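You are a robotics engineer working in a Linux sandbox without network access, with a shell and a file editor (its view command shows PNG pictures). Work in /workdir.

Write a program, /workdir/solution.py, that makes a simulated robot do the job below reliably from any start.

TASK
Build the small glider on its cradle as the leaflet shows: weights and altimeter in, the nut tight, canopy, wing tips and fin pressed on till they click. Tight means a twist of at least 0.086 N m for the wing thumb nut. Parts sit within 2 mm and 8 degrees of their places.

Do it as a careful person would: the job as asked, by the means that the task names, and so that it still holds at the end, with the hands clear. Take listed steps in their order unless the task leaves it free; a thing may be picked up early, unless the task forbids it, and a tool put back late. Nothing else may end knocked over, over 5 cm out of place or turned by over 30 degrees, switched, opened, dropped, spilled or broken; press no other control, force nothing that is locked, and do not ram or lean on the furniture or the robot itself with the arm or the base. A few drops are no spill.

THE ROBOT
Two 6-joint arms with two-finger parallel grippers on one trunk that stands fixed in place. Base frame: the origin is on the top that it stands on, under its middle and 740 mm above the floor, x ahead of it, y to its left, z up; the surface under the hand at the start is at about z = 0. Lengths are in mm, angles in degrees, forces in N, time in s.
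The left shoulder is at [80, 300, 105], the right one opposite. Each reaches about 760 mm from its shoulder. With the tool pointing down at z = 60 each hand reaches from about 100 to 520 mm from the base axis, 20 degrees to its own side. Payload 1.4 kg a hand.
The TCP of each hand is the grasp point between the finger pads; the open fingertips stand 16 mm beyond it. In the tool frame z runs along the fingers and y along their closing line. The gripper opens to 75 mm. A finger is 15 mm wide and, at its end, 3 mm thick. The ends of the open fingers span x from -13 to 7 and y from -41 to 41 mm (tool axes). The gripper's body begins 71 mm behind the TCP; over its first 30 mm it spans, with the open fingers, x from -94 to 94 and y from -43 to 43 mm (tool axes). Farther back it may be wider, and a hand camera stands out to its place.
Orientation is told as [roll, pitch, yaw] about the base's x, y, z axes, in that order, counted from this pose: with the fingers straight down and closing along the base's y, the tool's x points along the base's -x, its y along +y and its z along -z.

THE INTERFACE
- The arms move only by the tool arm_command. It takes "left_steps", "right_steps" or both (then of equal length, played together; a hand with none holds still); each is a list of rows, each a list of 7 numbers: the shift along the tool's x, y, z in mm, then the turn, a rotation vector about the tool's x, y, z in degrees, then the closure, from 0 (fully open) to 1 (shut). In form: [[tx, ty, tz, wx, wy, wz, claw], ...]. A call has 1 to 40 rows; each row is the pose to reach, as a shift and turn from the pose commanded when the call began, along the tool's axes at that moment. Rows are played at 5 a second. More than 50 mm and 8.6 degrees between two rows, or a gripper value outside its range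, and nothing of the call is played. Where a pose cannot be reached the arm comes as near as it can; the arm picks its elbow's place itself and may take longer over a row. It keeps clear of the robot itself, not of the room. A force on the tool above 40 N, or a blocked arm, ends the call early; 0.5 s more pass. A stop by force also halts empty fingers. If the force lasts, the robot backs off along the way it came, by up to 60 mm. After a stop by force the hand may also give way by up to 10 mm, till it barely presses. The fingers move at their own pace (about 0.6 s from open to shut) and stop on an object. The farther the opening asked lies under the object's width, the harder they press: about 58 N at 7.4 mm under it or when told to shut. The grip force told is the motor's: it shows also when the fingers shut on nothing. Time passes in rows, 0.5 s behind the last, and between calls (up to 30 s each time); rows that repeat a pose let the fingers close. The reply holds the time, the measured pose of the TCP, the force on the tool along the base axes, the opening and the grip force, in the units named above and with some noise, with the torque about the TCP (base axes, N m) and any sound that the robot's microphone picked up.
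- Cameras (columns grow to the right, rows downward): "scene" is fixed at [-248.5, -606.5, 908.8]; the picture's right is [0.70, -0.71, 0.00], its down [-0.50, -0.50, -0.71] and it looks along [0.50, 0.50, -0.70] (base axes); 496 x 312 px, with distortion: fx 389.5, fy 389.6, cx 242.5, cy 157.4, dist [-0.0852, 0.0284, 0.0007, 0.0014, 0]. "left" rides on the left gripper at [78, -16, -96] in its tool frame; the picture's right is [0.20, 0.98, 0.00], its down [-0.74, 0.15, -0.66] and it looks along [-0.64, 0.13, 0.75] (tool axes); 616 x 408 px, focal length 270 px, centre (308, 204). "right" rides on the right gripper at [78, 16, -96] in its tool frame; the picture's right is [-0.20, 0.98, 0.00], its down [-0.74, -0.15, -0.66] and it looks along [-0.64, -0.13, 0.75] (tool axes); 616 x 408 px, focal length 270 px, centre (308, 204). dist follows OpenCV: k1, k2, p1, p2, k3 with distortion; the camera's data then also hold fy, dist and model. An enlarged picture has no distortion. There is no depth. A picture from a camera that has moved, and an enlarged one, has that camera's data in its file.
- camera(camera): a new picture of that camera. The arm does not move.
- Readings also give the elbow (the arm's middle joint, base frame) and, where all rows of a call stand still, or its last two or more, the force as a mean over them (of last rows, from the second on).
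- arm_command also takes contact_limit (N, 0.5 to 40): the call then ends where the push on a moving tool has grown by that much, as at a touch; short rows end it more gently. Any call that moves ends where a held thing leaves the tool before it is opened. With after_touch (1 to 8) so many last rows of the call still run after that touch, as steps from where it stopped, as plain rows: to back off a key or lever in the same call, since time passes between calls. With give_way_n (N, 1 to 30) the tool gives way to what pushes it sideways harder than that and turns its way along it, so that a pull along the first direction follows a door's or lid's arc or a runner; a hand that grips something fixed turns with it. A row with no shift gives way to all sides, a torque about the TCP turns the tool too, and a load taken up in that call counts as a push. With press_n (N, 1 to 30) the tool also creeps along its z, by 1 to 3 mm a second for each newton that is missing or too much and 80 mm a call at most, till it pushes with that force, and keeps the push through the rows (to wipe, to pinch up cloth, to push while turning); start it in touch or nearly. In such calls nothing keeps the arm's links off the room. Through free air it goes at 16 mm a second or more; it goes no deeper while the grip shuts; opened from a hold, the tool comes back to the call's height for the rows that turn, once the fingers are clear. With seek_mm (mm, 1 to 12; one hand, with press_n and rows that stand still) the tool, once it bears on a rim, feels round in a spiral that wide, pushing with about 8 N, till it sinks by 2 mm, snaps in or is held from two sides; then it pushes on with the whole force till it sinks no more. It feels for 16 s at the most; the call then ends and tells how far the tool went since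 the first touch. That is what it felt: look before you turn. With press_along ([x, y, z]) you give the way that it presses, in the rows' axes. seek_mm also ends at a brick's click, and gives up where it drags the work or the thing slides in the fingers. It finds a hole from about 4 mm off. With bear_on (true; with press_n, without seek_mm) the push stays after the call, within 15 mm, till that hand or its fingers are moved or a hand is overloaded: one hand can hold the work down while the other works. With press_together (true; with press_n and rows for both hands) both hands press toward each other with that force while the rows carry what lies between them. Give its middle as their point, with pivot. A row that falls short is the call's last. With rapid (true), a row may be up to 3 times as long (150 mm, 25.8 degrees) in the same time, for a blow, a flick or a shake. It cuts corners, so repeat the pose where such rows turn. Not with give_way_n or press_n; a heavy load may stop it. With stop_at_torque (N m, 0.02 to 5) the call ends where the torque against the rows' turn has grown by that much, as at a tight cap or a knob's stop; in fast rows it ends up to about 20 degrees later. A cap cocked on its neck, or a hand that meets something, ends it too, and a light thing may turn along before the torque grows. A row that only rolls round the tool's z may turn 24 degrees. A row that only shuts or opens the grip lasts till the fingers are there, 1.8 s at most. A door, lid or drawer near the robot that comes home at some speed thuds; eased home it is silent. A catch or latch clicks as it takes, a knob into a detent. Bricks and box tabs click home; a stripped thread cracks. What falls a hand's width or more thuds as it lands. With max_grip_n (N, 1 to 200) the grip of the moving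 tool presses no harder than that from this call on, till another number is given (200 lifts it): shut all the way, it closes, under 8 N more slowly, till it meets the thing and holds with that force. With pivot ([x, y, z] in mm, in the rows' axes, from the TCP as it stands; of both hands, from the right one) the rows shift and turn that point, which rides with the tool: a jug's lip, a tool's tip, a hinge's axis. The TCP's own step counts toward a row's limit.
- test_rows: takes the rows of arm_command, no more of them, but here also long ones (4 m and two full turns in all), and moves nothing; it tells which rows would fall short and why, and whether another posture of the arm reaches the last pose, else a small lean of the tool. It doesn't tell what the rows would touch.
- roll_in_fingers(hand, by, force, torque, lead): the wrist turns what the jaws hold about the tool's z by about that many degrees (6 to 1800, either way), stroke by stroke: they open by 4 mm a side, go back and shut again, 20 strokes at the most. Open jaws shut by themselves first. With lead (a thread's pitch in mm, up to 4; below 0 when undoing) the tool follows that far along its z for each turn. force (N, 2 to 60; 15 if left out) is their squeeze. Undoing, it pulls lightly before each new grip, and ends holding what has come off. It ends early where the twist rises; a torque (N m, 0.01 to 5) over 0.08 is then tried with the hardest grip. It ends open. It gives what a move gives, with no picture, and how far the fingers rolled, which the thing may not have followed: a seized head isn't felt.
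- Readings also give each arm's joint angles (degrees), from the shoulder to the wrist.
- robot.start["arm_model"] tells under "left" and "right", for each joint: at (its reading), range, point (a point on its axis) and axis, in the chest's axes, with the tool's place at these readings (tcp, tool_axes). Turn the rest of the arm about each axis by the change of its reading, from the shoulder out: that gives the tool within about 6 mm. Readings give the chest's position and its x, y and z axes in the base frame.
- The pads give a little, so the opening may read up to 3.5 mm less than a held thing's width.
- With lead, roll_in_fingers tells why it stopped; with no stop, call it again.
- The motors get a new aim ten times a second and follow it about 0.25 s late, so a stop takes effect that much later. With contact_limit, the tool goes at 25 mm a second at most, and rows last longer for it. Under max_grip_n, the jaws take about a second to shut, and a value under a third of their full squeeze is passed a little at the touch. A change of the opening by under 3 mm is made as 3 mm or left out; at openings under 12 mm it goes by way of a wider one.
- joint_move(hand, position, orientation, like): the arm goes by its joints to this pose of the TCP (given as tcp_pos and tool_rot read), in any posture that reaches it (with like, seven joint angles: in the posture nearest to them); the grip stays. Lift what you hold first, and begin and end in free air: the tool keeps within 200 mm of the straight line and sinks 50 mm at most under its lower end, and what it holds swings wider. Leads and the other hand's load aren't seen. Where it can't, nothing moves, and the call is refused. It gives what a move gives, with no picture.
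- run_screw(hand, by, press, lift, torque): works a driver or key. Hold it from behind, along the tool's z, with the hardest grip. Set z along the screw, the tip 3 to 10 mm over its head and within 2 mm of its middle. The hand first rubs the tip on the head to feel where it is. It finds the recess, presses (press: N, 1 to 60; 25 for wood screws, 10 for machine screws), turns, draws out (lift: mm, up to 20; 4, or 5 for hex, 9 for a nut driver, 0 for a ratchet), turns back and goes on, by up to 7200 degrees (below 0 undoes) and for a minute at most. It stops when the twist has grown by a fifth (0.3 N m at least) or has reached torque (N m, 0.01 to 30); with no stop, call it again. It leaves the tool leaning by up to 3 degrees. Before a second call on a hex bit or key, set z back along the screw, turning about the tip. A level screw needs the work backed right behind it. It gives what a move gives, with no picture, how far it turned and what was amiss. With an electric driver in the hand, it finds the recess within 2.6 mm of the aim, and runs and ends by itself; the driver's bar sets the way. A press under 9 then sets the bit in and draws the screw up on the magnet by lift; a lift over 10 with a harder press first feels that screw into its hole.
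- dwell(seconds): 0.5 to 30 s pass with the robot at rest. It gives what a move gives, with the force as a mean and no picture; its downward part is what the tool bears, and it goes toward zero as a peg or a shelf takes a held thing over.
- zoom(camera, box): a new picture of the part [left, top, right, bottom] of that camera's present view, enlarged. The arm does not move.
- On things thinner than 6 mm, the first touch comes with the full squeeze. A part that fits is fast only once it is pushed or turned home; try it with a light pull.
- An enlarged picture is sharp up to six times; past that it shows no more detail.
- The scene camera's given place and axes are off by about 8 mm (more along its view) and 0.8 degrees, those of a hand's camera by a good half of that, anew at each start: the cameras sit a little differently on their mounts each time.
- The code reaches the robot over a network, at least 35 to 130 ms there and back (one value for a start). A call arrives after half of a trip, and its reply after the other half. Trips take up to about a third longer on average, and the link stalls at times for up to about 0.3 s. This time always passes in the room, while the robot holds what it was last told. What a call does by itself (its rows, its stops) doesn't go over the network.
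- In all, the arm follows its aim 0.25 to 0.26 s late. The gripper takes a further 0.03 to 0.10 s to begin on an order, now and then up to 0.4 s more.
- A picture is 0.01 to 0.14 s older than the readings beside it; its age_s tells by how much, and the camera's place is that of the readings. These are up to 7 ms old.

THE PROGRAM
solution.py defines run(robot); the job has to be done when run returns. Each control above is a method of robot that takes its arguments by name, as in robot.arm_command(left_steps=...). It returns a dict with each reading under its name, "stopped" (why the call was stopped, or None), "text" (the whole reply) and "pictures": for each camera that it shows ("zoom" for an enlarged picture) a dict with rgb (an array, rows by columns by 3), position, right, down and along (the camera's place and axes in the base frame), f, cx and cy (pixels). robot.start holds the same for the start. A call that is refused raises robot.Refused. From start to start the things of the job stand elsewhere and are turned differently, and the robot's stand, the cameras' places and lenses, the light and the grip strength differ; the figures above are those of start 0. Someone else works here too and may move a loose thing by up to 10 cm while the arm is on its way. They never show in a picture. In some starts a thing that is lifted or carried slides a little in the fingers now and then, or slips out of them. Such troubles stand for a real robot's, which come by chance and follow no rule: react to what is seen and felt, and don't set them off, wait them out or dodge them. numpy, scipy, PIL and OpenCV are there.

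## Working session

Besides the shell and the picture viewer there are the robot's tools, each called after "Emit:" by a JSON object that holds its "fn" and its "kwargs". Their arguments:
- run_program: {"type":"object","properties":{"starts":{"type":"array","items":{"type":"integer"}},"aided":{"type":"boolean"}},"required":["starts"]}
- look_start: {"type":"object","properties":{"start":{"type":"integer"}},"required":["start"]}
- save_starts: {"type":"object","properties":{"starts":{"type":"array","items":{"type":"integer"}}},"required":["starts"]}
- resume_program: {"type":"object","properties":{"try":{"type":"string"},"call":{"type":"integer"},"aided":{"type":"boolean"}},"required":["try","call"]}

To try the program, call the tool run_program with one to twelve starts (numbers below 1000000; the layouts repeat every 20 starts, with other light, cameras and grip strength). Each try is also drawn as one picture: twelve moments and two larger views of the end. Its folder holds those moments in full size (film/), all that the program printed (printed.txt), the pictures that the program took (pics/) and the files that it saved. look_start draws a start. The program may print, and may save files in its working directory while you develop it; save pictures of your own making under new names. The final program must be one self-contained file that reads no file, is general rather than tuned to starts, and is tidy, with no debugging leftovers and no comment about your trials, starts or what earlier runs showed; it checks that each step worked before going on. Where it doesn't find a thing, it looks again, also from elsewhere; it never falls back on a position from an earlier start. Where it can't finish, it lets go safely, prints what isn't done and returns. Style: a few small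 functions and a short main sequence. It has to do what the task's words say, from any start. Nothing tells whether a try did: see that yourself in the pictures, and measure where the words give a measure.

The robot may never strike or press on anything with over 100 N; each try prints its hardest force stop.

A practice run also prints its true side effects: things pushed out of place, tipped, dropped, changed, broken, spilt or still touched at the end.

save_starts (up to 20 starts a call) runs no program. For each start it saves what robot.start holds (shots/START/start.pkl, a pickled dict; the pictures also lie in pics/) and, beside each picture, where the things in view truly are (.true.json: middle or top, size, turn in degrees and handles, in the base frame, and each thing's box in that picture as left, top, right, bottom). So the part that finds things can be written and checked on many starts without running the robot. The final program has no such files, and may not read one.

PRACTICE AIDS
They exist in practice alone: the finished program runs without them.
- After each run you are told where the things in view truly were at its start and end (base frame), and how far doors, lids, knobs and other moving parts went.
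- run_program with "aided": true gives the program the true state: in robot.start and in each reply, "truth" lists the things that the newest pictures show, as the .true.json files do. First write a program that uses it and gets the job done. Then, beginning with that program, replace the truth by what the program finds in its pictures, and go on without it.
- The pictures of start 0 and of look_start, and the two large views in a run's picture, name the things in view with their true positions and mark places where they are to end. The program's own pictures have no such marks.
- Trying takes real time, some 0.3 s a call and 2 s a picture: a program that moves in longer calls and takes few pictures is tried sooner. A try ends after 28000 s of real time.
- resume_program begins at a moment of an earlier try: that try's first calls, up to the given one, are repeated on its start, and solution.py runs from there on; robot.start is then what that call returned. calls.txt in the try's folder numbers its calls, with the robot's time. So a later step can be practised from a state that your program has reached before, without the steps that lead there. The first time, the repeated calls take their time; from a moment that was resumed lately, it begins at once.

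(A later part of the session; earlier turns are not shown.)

View /workdir/pics/a.png

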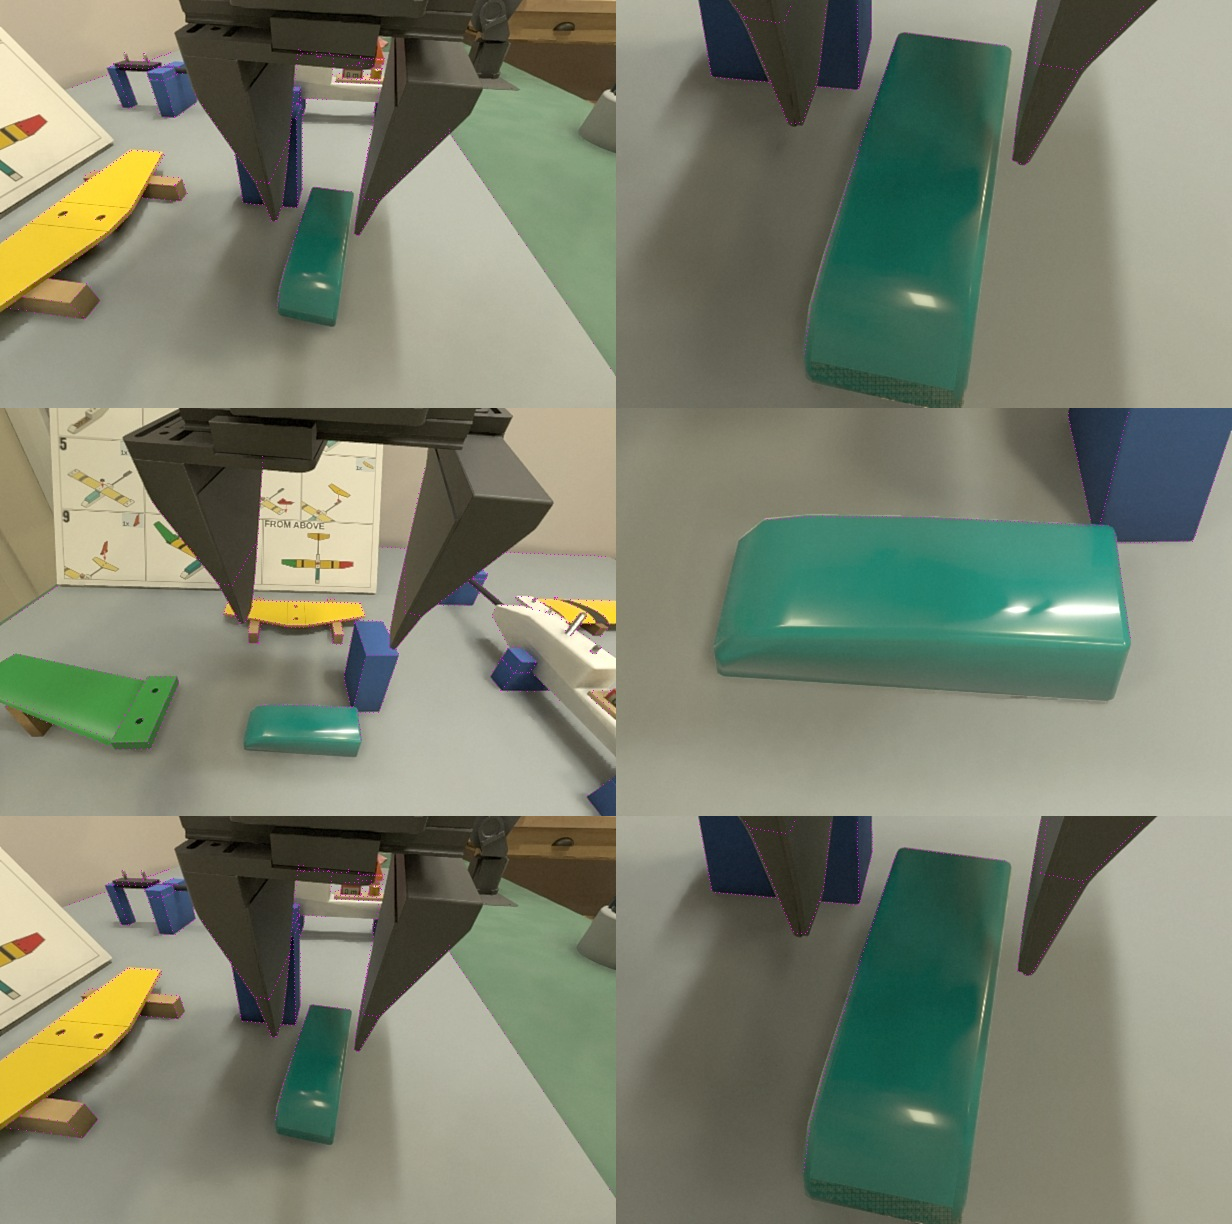

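```bash
cd /workdir; ls; wc -l src/*; cat build.py; cat ed.py; cat lg.py; cat g.py; cat tplan.py
```

```text
__pycache__
arm0.py
ba.pkl
ba.py
ba2.py
build.py
dev.py
e.py
ed.py
ff.py
final.py
fingerP.pkl
fr.py
g.py
glider.py
kin.py
lg.py
mc.py
model0.py
old
pf.py
pics
rec.py
rect.py
resume.txt
rp.py
runs
sc.py
sc2.py
sheet.py
shots
show.py
solution.py
src
start0
t.py
tab.py
tplan.py
vis.py
  209 src/a_geom.py
  226 src/b_kit.py
  173 src/c_pic.py
  194 src/d_arm.py
  212 src/e_see.py
  136 src/f_plan.py
  129 src/g_move.py
  341 src/h_skills.py
  114 src/i_main.py
   85 src/z_dev.py
 1819 total
import glob,sys,re
src=''.join(open(f).read() for f in sorted(glob.glob('/workdir/src/[a-y]_*.py')))
open('/workdir/glider.py','w').write(src+open('/workdir/src/z_dev.py').read())
final=''.join(l for l in src.splitlines(True) if not re.match(r'\s*(note|checkpoint)\(',l)).rstrip()+'\n'
compile(final,'final','exec'); open('/workdir/final.py','w').write(final)
open('/workdir/solution.py','w').write(final if sys.argv[1:]==['final'] else "import sys, shutil\nshutil.copy('/workdir/glider.py', 'glider_used.py')\nsys.path.insert(0, '/workdir')\nfrom glider import run\n")
def sub(p,*pairs):
    p='/workdir/src/'+p; s=open(p).read()
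    for a,b in pairs:
        assert a in s,(p,a); s=s.replace(a,b)
    open(p,'w').write(s)
def cut(p,start,end,new):
    p='/workdir/src/'+p; s=open(p).read(); i=s.index(start); j=s.index(end,i) if end else len(s)
    open(p,'w').write(s[:i]+new+s[j:])
# lg.py RUN [regex to keep] [from call] [to call]
import sys,glob,re
d=sorted(glob.glob('/workdir/runs/%s*'%sys.argv[1]))[-1]
pat=sys.argv[2] if len(sys.argv)>2 and sys.argv[2] else r'^\[\d+\] \S'
lo=int(sys.argv[3]) if len(sys.argv)>3 else 0; hi=int(sys.argv[4]) if len(sys.argv)>4 else 10**9
for l in open(d+'/log.txt'):
    m=re.match(r'\[(\d+)\]',l)
    if m and not re.search(r"REPLY \w+ {'stops so far",l) and lo<=int(m[1])<=hi and re.search(pat,l) and ('travel' not in l or 'travel' in pat): print(re.sub(r' +',' ',l.rstrip()).replace('[ ','[')[:170])
# g.py RUN n1 n2 ... : stack dbg pictures into pics/a.png
import sys,glob,cv2,numpy as np
d=sorted(glob.glob('/workdir/runs/%s*'%sys.argv[1]))[-1]
ims=[cv2.imread('%s/dbg/%03d.jpg'%(d,int(n))) for n in sys.argv[2:]]
tiles=[im[:,k:k+616] for im in ims for k in range(0,im.shape[1],616)]
while len(tiles)%2: tiles.append(tiles[0]*0)
tiles=[cv2.resize(t,(616,408)) for t in tiles]
cv2.imwrite('/workdir/pics/a.png',np.vstack([np.hstack(tiles[k:k+2]) for k in range(0,len(tiles),2)]))
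from glider import *
import json,sys,time
def setup(s):
    st=pickle.load(open(f'shots/{s}/start.pkl','rb'))
    class R: start=st
    b=Bench(R); th={}
    for c in ['scene','left','right']:
        for t in json.load(open(f'shots/{s}/pics/000_{c}.true.json'))['things']: th[(t['name'],tuple(t['centre']))]=t
    th=list(th.values()); F=np.array([t for t in th if 'fusel' in t['name']][0]['centre'])*[1,1,0]
    for a in b.arms: a.calibration=Calibration(np.r_[a.base[:3,3]-F,0,0,0],spread(1,1))
    W=[t for t in th if 'weight' in t['name']]
    for p in b.parts:
        if p.pose is None:
            t=(W.pop() if W else None) if 'weight' in p.name else ([t for t in th if p.name in t['name']] or [None])[0]
            if t: p.pose=p.lying(p.rests[1 if t['tilt'] else 0],np.array(t['centre'])-F,t['yaw']+90)
    return b,F
if __name__=='__main__':
  DEV['quiet']=True
  for s in map(int,sys.argv[1:]):
    b,F=setup(s); out=[]; t0=time.time()
    for p in b.parts:
        txt=''
        for leg in range(4 if p.pose is not None else 0):
            try: arm,g,T,place=plan_carry(b,p,True)
            except Setback as e: txt+='FAIL'; break
            txt+='%s%d'%(arm.side[0],round(np.degrees(np.arccos(abs(g.tool[2,2])))))
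            if place is None: break
            p.pose=place; txt+='>'
        p.pose=p.goal; out.append(p.name[:4]+':'+txt)
    print(s,F[:2],' '.join(out),'%.0fs'%(time.time()-t0),flush=True)
```

```bash
cd /workdir; cat src/a_geom.py src/b_kit.py
```

```text
"""Builds the small glider on its cradle, guided by the two hand cameras.

Lengths are in mm and angles in degrees. Poses are 4x4 matrices in the frame of the rigging board: its origin lies on
the table under the middle of the fuselage, x runs to the tail and z up. A step is a shift and a rotation vector.
"""
import itertools
from contextlib import suppress
from dataclasses import dataclass

import cv2
import numpy as np
from numpy.linalg import inv, norm
from scipy.linalg import block_diag
from scipy.spatial import ConvexHull
from scipy.spatial.transform import Rotation

X, Y, Z = np.eye(3)
STILL = np.zeros(6)


class Setback(Exception):
    """Something did not go as planned; the step has to be taken up again."""


# ------------------------------------------------------------------------------------------------------------- poses

def unit(v):
    return v / np.maximum(norm(v, axis=-1, keepdims=True), 1e-12)


def pose(shift=(0, 0, 0), turn=(0, 0, 0)):
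    shift, turn = np.broadcast_arrays(np.array(shift, float), np.array(turn, float))
    T = np.tile(np.eye(4), shift.shape[:-1] + (1, 1))
    T[..., :3, :3] = Rotation.from_rotvec(np.radians(turn).reshape(-1, 3)).as_matrix().reshape(turn.shape + (3,))
    T[..., :3, 3] = shift
    return T


def turned(axis, angle):
    return pose(turn=np.multiply.outer(angle, axis))


def frame(origin, x, y, z):
    T = pose(origin)
    T[:3, :3] = Rotation.from_matrix(np.transpose([x, y, z])).as_matrix()
    return T


def raised(T, height):
    return pose(np.multiply.outer(height, Z)) @ T


def apply(T, points):
    return points @ np.swapaxes(T[..., :3, :3], -1, -2) + T[..., None, :3, 3]


def nudged(T, step):
    """The pose after a step along the outer axes, turned about its own origin."""
    out = pose(turn=step[..., 3:]) @ T
    out[..., :3, 3] = T[..., :3, 3] + step[..., :3]
    return out


def step_between(A, B):
    R = B[..., :3, :3] @ np.swapaxes(A[..., :3, :3], -1, -2)
    turn = np.degrees(Rotation.from_matrix(R.reshape(-1, 3, 3)).as_rotvec()).reshape(R.shape[:-1])
    return np.concatenate([B[..., :3, 3] - A[..., :3, 3], turn], -1)


def off_line(point, a, b):
    """The distance from the stretch between a and b."""
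    share = np.clip(((point - a) * (b - a)).sum(-1) / ((b - a) ** 2).sum(-1), 0, 1)
    return norm(point - a - share[..., None] * (b - a), axis=-1)


def spread(shift, turn):
    return np.repeat([shift, turn], 3).astype(float)


# ------------------------------------------------------------------------------------------------------------ shapes

HUES = dict(red=(0, 13, 0.4), orange=(19, 13, 0.5), brass=(62, 34, 0.3), tan=(33, 16, 0.25), yellow=(50, 14, 0.4),
            green=(120, 25, 0.3), teal=(176, 16, 0.25), blue=(220, 22, 0.3))  # hue, half width, least saturation
COLOURS = ["line", "plain", "printed", "dark", *HUES]


class Solid:
    """The convex hull of some points, grown by a fillet. Only the edges of exact solids are matched in pictures."""

    def __init__(self, points, colour, fillet=0.0, exact=True):
        self.points, self.colour, self.fillet = np.array(points, float), colour, fillet
        hull = ConvexHull(self.points)
        normals = hull.equations[:, :3]
        self.planes = np.unique(hull.equations.round(5), axis=0) - [0, 0, 0, fillet]
        self.edges = [(*np.delete(face, k), normals[i], normals[j])
                      for i, face in enumerate(hull.simplices) for k, j in enumerate(hull.neighbors[i])
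                      if i < j and normals[i] @ normals[j] < 0.99995]
        self.exact = exact
        self.low, self.high = self.points.min(0) - fillet, self.points.max(0) + fillet
        self.corners = self.points + 0.8 * fillet * np.sign(self.points - (self.low + self.high) / 2)
        self.faces = hull.simplices

    def skin(self, spacing):
        """Points all over the surface."""
        points = [self.corners]
        for face in self.corners[self.faces]:
            n = int(np.ptp(face, axis=0).max() / spacing) + 1
            points.append(np.array([(i, j, n - i - j) for i in range(n + 1) for j in range(n + 1 - i)]) @ face / n)
        points = np.vstack(points)
        return points[np.unique((points / spacing).round(), axis=0, return_index=True)[1]]


class Mark:
    """A line on an upper face: the rim of a hole or a change of colour."""
    colour, fillet, exact, planes = "line", 0.0, True, None

    def __init__(self, points, closed=True):
        self.points = np.array(points, float)
        self.edges = [(i, (i + 1) % len(points), Z, Z) for i in range(len(points) - (not closed))]


class Shape:
    def __init__(self, pieces):
        rows = [(p.points[a], p.points[b], n, m, p.fillet, COLOURS.index(p.colour), p.exact)
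                for p in pieces for a, b, n, m in p.edges]
        self.a, self.b, self.n1, self.n2, self.fillet, self.colour, self.exact = map(np.array, zip(*rows))
        self.crease = (((self.n1 * self.n2).sum(1) < 0.8) & (self.fillet < 0.9)) | (self.colour == 0)
        self.solids = [p for p in pieces if p.planes is not None]
        self.corners = np.vstack([p.corners for p in self.solids])
        self.low, self.high = self.corners.min(0), self.corners.max(0)
        self.middle = (self.low + self.high) / 2

    def skin(self, spacing):
        return np.vstack([solid.skin(spacing) for solid in self.solids])

    def distance(self, points, reach):
        """How far the points lie outside the shape, up to the reach."""
        out = np.full(points.shape[:-1], float(reach))
        near = ((points > self.low - reach) & (points < self.high + reach)).all(-1)
        points, found = points[near], out[near]
        for solid in self.solids if len(points) else ():
            i = np.flatnonzero(((points > solid.low - reach) & (points < solid.high + reach)).all(1))
            found[i] = np.minimum(found[i], (points[i] @ solid.planes[:, :3].T + solid.planes[:, 3]).max(1))
        out[near] = found
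        return out

    def hides(self, eye, points, margin):
        """Which points lie behind the shape, grown by the margin, as seen from the eye."""
        hidden = np.zeros(len(points), bool)
        lengths, rays = norm(points - eye, axis=1), unit(points - eye)
        to = np.array([(p.low + p.high) / 2 for p in self.solids]) - eye
        radii = np.array([norm(p.high - p.low) / 2 for p in self.solids]) + 2 * abs(margin)
        along = rays @ to.T
        near = ((to ** 2).sum(1) - along ** 2 < radii ** 2) & (along - radii < lengths[:, None])
        for k in np.flatnonzero(near.any(0)):
            i, planes = np.flatnonzero(near[:, k] & ~hidden), self.solids[k].planes
            slope = rays[i] @ planes[:, :3].T
            growth = margin - 0.45 * self.solids[k].fillet
            t = -(planes[:, :3] @ eye + planes[:, 3] - growth) / np.where(abs(slope) < 1e-9, 1e-9, slope)
            enter, leave = np.where(slope < 0, t, 0).max(1), np.where(slope < 0, np.inf, t).min(1)
            hidden[i] = enter < np.minimum(leave, lengths[i])
        return hidden

    def outline(self, eye, spacing):
        """Points along the edges that face the eye, about so many radians apart."""
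        a, b = self.a, self.b
        ray = (a + b) / 2 - eye
        facing1, facing2 = -(self.n1 * unit(ray)).sum(1), -(self.n2 * unit(ray)).sum(1)
        rim = (facing1 > 0) != (facing2 > 0)
        mirroring = (self.colour == COLOURS.index("teal")) & (np.maximum(facing1, facing2) < 0.5)
        shown = self.exact & ((rim & ~mirroring) | ((facing1 > 0) & self.crease))
        side = np.cross(b - a, ray)
        count = np.minimum(norm(side, axis=1) / (ray ** 2).sum(1) / spacing, 150) * shown
        total = np.cumsum(count)
        marks = np.arange(0.5, total[-1])
        e = np.searchsorted(total, marks)
        t = (total[e] - marks) / count[e]
        mean, side = unit(self.n1 + self.n2)[e], unit(side)[e]
        side *= np.sign((side * mean).sum(1) + 1e-9)[:, None]
        point = a[e] + t[:, None] * (b - a)[e] + self.fillet[e, None] * np.where(rim[e, None], side, mean)
        return dict(point=point, along=unit(b - a)[e], out=side, colour=self.colour[e], rim=rim[e])


def box(x, y, z, colour, fillet=0.3, exact=True):
    return Solid(list(itertools.product(*[(min(v) + fillet, max(v) - fillet) for v in (x, y, z)])), colour, fillet, exact)


def ring(x, y, z, radius, count=24):
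    angles = np.arange(count) * 2 * np.pi / count
    return np.c_[x + radius * np.cos(angles), y + radius * np.sin(angles), np.full(count, z)]


def drum(height, radius, colour, fillet=0.2):
    return Solid(np.r_[ring(0, 0, fillet, radius - fillet), ring(0, 0, height - fillet, radius - fillet)], colour, fillet)


def pin(x, y, foot, top, radius):
    levels = (foot, radius), (top - 1.1 * radius, radius), (top, 0.45 * radius)
    return Solid(np.vstack([ring(x, y, z, r, 12) for z, r in levels]), "plain")


def mirrored(points):
    return [(x, side * y, z) for x, y, z in points for side in (1, -1)]


def oblong(x, y, z):
    return Mark([(x[0], y[0], z), (x[1], y[0], z), (x[1], y[1], z), (x[0], y[1], z)])


# ----------------------------------------------------------------------------------------------------------- the kit

BOARD_X, BOARD_Y, BOARD_TOP = (-205, 325), (-470, 530), 9.0


def floor_height(points):
    x, y = points[..., 0], points[..., 1]
    return BOARD_TOP * ((x > BOARD_X[0]) & (x < BOARD_X[1]) & (y > BOARD_Y[0]) & (y < BOARD_Y[1]))


def board_shape():
    pieces = [box((-193.2, -181.1), (-11.9, 11.9), (9, 45.6), "blue"), box((181.4, 192.4), (-7.7, 7.7), (9, 55.7), "blue"),
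              oblong(BOARD_X, BOARD_Y, BOARD_TOP), box((-156, -114), (-275, -265), (9, 19), "tan", exact=False),
              box((-142, -128), (-117, -103), (9, 19), "tan", exact=False)]
    pieces += [box((x - 0.5, x + 0.5), BOARD_Y, (0, BOARD_TOP), "tan", exact=False) for x in BOARD_X]
    pieces += [box(BOARD_X, (y - 0.5, y + 0.5), (0, BOARD_TOP), "tan", exact=False) for y in BOARD_Y]
    for x, floor, top, inner in (((-144.3, -126.2), 34, 47, 15.6), ((-38.9, -20.8), 34, 47, 15.6), ((109.5, 127.7), 51, 58, 5.1)):
        pieces.append(box(x, (-29.85, 29.85), (9, floor), "blue"))
        pieces += [box(x, (side * inner, side * 29.85), (floor, top), "blue") for side in (1, -1)]
    for side, tip in ((1, 330.2), (-1, -345.2)):
        pieces += [box((-59.9, -20.2), (side * 152.1, side * 175.7), (9, 74), "blue"),
                   box((45, 115), -265 + side * np.array([105, 115]), (9, 23), "tan"),
                   box((25, 95), 220 + side * np.array([40, 50]), (9, 23), "tan"),
                   box((-87, -43), (tip - 8, tip + 8), (9, 19), "tan", exact=False),
                   box((-72, -46), tip + side * np.array([70, 78]), (9, 44), "tan", exact=False)]
    return Shape(pieces)


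def leaflet_shape():
    return Shape([Solid([(x, y, z) for y in (105, 525) for x, z in ((130, 9), (322, 9), (255, 276), (235, 276))], "printed", exact=False)])


def mast_shape():
    return Shape([Solid(np.r_[ring(0, 0, 0, radius, 8), ring(0, 0, top, radius, 8)], "dark", exact=False) for radius, top in ((55, 25), (28, 700))])


def fuselage_shape():
    body = [(-70.45, 12.5, 35.5), (-70.45, 12.5, 72.8), (-9.1, 12.5, 72.8), (-12.1, 12.5, 35.5), (28.15, 12.5, 49.35), (28.15, 12.5, 60.1)]
    nose = [(-154.5, 12.5, 35.5), (-154.5, 12.5, 59.5), (-178.5, 4.5, 48.5), (-178.5, 4.5, 44.5)]
    boom = np.r_[ring(54.6, 0, 29.6, 3.35, 16), ring(54.6, 0, 134.6, 3.35, 16)][:, ::-1]
    return Shape([box((-149.65, -76.6), (-10.56, 10.56), (52, 56), "tan", 0.7), oblong((-105.4, -82.8), (-6.2, 6.2), 56),
                  Mark(ring(-137.1, 0, 56, 6.35)), Mark(ring(-119.2, 0, 56, 6.35)),
                  box((-156, -69), (-14, 14), (34, 52), "plain", 1.5, exact=False),
                  Solid(mirrored(body), "plain", 1.5), Solid(mirrored(nose), "plain", 1.5, exact=False), Solid(boom, "dark"),
                  pin(-34, 0, 74.3, 95.25, 2.5), pin(-56, 0, 74.3, 81.35, 2), box((131.65, 180), (-9, 9), (57.1, 60.7), "dark"),
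                  pin(143.6, 0, 60.7, 71.2, 2), pin(167.6, 0, 60.7, 71.2, 2)])


def wing_shape():
    profile = [(-29, 0), (-29, 1.9), (-22, 6.3), (-10, 7.45), (8, 5.95), (29, 0.8), (29, 0)]
    pieces = [box((-29, 29), (-16, 16), (0, 7.35), "plain"), Mark(ring(-16, 0, 7.35, 2.38)), Mark(ring(6, 0, 7.35, 2.87))]
    for side in (1, -1):
        pieces += [Solid([(x, side * y, z) for x, z in profile for y in (16, 155.8)], "yellow"),
                   box((-29, 29), (side * 155.8, side * 180), (0, 4.2), "plain")]
        pieces += [pin(x, side * 168.1, 4.2, 11.4, 2) for x in (-13, 13)]
        pieces += [Mark([(x, side * y, z + 0.05) for x, z in profile[1:-1]], closed=False) for y in (100, 117.8)]
    return Shape(pieces)


def tip_shape(colour, side):
    root = [(-28, 1.75), (27.3, 1.75), (-25, 6.4), (-12, 9.55), (27.3, 2.95)]
    end = [(-8.1, 34), (25.4, 34), (-6.1, 36.85), (1.9, 38.75), (25.4, 35.2)]
    blade = [(x, side * y, z) for y, section in ((11.35, root), (94.9, end)) for x, z in section]
    return Shape([box((-28, 28), (-side * 11.5, side * 11.35), (0, 8.45), colour), Solid(blade, colour),
                  Mark(ring(13, 0, 8.45, 2.33)), Mark(ring(-13, 0, 8.45, 2.33))])


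def tailplane_shape():
    plate = mirrored([(x, y, z) for x, y in ((-24, 9.9), (-4.1, 80), (24, 80)) for z in (0, 2.6)])
    return Shape([Solid(plate, "yellow"), Mark(ring(12, 0, 2.6, 2.3)), Mark(ring(-12, 0, 2.6, 2.3))])


def fin_shape():
    blade = mirrored([(-23.9, 1.43, 8.8), (23.7, 1.43, 8.8), (6.1, 1.43, 67.7), (28.75, 1.43, 67.7)])
    return Shape([box((-24, 24), (-6.5, 6.5), (0, 8.8), "orange"), Solid(blade, "orange")])


def canopy_shape():
    profile = [(-39.15, 1.2), (39.15, 1.2), (-39.15, 8.15), (-34, 14.7), (-23, 17.15), (0, 18.8), (39.15, 19.85)]
    return Shape([Solid(mirrored([(x, 12.4, z) for x, z in profile]), "teal", 1.2)])


def nut_shape():
    wheel = np.vstack([ring(0, 0, z, radius) for z, radius in ((5, 11.15), (11.6, 11.15), (12.1, 10.55))])
    return Shape([Solid(wheel, "orange", 0.9), drum(4.2, 6.95, "orange"), Mark(ring(0, 0, 13, 2.8))])


def weight_shape():
    return Shape([Solid(np.vstack([ring(0, 0, z, r) for z, r in ((0, 4.9), (1, 5.9), (25, 5.9), (26, 4.9))]), "brass")])


def finger_shape(side):
    """A finger in the tool's frame, with its inner face at y = 0."""
    sections = [(16, -6.2, 5.2, 5.8, 2.5), (-12.5, -27.3, 7, 7.1, 6.6), (-49.3, -51, 8.7, 8.7, 20.2), (-66, -94, 2, 9.2, 25)]
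    rings = [[(back, 0, z), (front, 0, z), (back, side * thick, z), (outer, side * thick, z)] for z, back, front, outer, thick in sections]
    shape = Shape([Solid(a + b, "dark", exact=k < 2) for k, (a, b) in enumerate(zip(rings, rings[1:]))])
    shape.crease[:] = False
    return shape


FINGERS = {side: finger_shape(side) for side in (1, -1)}
HAND_BODY = Shape([box((-94, 10), (-45, 45), (-101, -68), "dark", exact=False),
                   box((-80, -8), (-36, 36), (-215, -101), "dark", exact=False)])


@dataclass
class Grasp:
    tool: np.ndarray  # the tool's pose in the thing's frame
    width: float
    cost: float


def pinches(point, closing, width, most_lean=40, depths=(4,), cost=0.0, approach=-Z):
    """Grasps that reach as far as the point, leaning about the closing line."""
    grasps = []
    for side, lean, depth in itertools.product((1, -1), range(-most_lean, most_lean + 1, 5), depths):
        back = depth * np.cos(np.radians(lean)) + 6 * abs(np.sin(np.radians(lean)))
        place = frame(point - back * approach, np.cross(side * closing, approach), side * closing, approach)
        price = cost + (lean / 25) ** 2 + (max(depths) - depth) / 3
        grasps.append(Grasp(place @ turned(Y, lean) @ pose((0.6, 0, depth - 16)), width, price))
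    return grasps


@dataclass(eq=False)
class Thing:
    name: str
    shape: Shape
    pose: np.ndarray = None
    slack: np.ndarray = None  # how far it may have left that pose, as a step along its slack axes
    colour: str = None
    grasps: list = ()
    twins: np.ndarray = None  # the moves of its own frame that leave it looking the same
    rests: list = ()  # the ways it can lie, as turns from upright
    seat: np.ndarray = None  # its place in the frame of the thing that carries it
    carrier: "Thing" = None
    entry: float = 0.0  # how far above its seat it first meets its hole or pins
    drop: float = 0.0  # how far above its seat it is let go
    aside: float = 0.0  # how far along x it keeps off its place on the way in
    deeper: float = 0.0  # how much lower than planned the fingers try to get
    tilts: tuple = (0,)  # how far its rear edge may be raised on the way in, for the arm to reach
    button: tuple = None  # where to push on it, if it has to click
    overhangs: bool = False  # a push on it would lift the glider's nose
    proud: float = 0.0  # how far above its seat it rests till it is screwed down
    heading: float = 0.0  # the turn of its slack axes about the vertical
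    placed: bool = False
    done: bool = False
    sighting: tuple = None  # the last picture in which it was found

    def lying(self, rest, place, yaw):
        """Its pose when it lies on the board or the table with its middle over the place."""
        T = turned(Z, yaw) @ rest @ pose(-self.shape.middle)
        return pose((*place[:2], floor_height(place) - apply(T, self.shape.corners)[:, 2].min())) @ T

    def yaws(self, rest, step):
        """The turns about the vertical that tell its ways of lying apart."""
        round_thing = len(self.twins) > 8 and abs(rest[2, 2]) > 0.9
        return range(0, 1 if round_thing else 180 if len(self.twins) > 1 else 360, step)

    @property
    def middle(self):
        return apply(self.pose, self.shape.middle[None])[0]

    @property
    def goal(self):
        return self.carrier.pose @ self.seat

    @property
    def firmness(self):
        """The inverse covariance of its pose."""
        axes = np.kron(np.eye(2), turned(Z, self.heading)[:3, :3])
        return axes / np.maximum(self.slack, 0.01) ** 2 @ axes.T

    def tilted(self, angle):
        """Its pose over the seat, tilted about its front edge."""
        front = pose(self.shape.low[0] * X)
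        return self.goal @ front @ turned(Y, -angle) @ inv(front)


LYING = np.array([1.5, 1.5, 0.15, 0.2, 0.2, 3.0])
MOUNTED = np.array([0.6, 0.6, 0.3, 0.4, 0.2, 0.3])
SEATED = np.array([0.5, 0.5, 1.5, 1, 1, 2])
GRIPPED = np.array([0.7, 1.5, 0.15, 0.4, 0.4, 0.5])  # these three have y along the line on which the fingers close
HELD = np.array([0.35, 0.35, 0.7, 0.4, 1, 0.3])
SLID = np.array([4, 0.4, 4, 0.4, 10, 0.3])


def twins(height, count, flips=True):
    turns = turned(Z, np.arange(count) * 360 / count)
    return np.concatenate([turns, turns @ pose((0, 0, height), 180 * X)]) if flips else turns


def make_kit():
    """The fixtures, and the parts in the leaflet's order. Parts that stand loose have no pose until they are found."""
    fuselage = Thing("fuselage", fuselage_shape(), pose(), MOUNTED)
    fixtures = [Thing("board", board_shape(), pose(), STILL), Thing("leaflet", leaflet_shape(), pose(), STILL), fuselage]
    upright, on_side, on_end, alone = pose(), turned(X, 90), turned(Y, 90), pose()[None]

    def part(name, colour, shape, grasps, seat, entry, home=None, carrier=fuselage, rests=(upright,), twins=alone, **more):
        home = None if home is None else pose(home)
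        return Thing(name, shape, home, LYING, colour, grasps, twins, rests, pose(seat), carrier, entry, **more)

    def weight(name, x):
        grasps = pinches(15 * Z, Y, 12, 90, depths=(4, 1.5))
        return part(name, "brass", weight_shape(), grasps, (x, 0, 40), 16,
                    rests=(upright, on_end), twins=twins(26, 24), drop=5)

    def tip(colour, side, y):
        return part(colour + " wing tip", colour, tip_shape(colour, side), pinches(3.7 * Z, X, 56, 25),
                    (0, side * 168.1, 4.2), 7.2, (-65.1, y, 19.1), wing, button=(0, 0, 8.45))

    altimeter = part("altimeter", "red", Shape([box((-11, 11), (-6, 6), (0, 26), "red", 1.2)]),
                     pinches(15 * Z, Y, 12, 55) + pinches(15 * Z, X, 22, 55, cost=1), (-94.1, 0, 40), 16,
                     rests=(upright, on_side, on_end), twins=twins(26, 2), drop=5)
    canopy = part("canopy", "teal", canopy_shape(), pinches(6 * Z, Y, 27.5), (-113.1, 0, 52), 22, aside=-2, button=(0, 0, 20))
    wing = part("wing", "yellow", wing_shape(), pinches(1.2 * Z, X, 58, 30), (-40, 0, 74.3), 21, (80, -265, 23), drop=1.5)
    washer = part("washer", "dark", Shape([drum(5.05, 11.05, "dark"), Mark(ring(0, 0, 5.05, 2.85))]),
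                  pinches(0.2 * Z, Y, 22, 30), (-34, 0, 81.65), 13.6, (-135.1, -110, 19.05), twins=twins(5.05, 24), drop=2)
    nut = part("nut", "orange", nut_shape(), pinches(3 * Z, Y, 24, 45), (-34, 0, 86.7), 8.5, twins=twins(13, 72, False), drop=4, proud=4.8)
    tailplane = part("tailplane", "yellow", tailplane_shape(), pinches(0.3 * Z, X, 48, 45, depths=(1,)),
                     (155.6, 0, 60.7), 10.5, (60, 220, 23), drop=3.5, deeper=2, tilts=(0, 3, 6, 9), overhangs=True)
    fin = part("fin", "orange", fin_shape(), pinches(18 * Z, Y, 2.9, 50) + pinches(2 * X + 36 * Z, Y, 2.9, 50, cost=1), (155.6, 0, 63.3), 7.9,
               (-135.1, -269.9, 19), button=(9, 0, 67.7), overhangs=True)
    return fixtures, [weight("front weight", -137.1), weight("rear weight", -119.2), altimeter, canopy, wing, washer, nut,
                      tip("green", 1, 330.2), tip("red", -1, -345.2), tailplane, fin]
```

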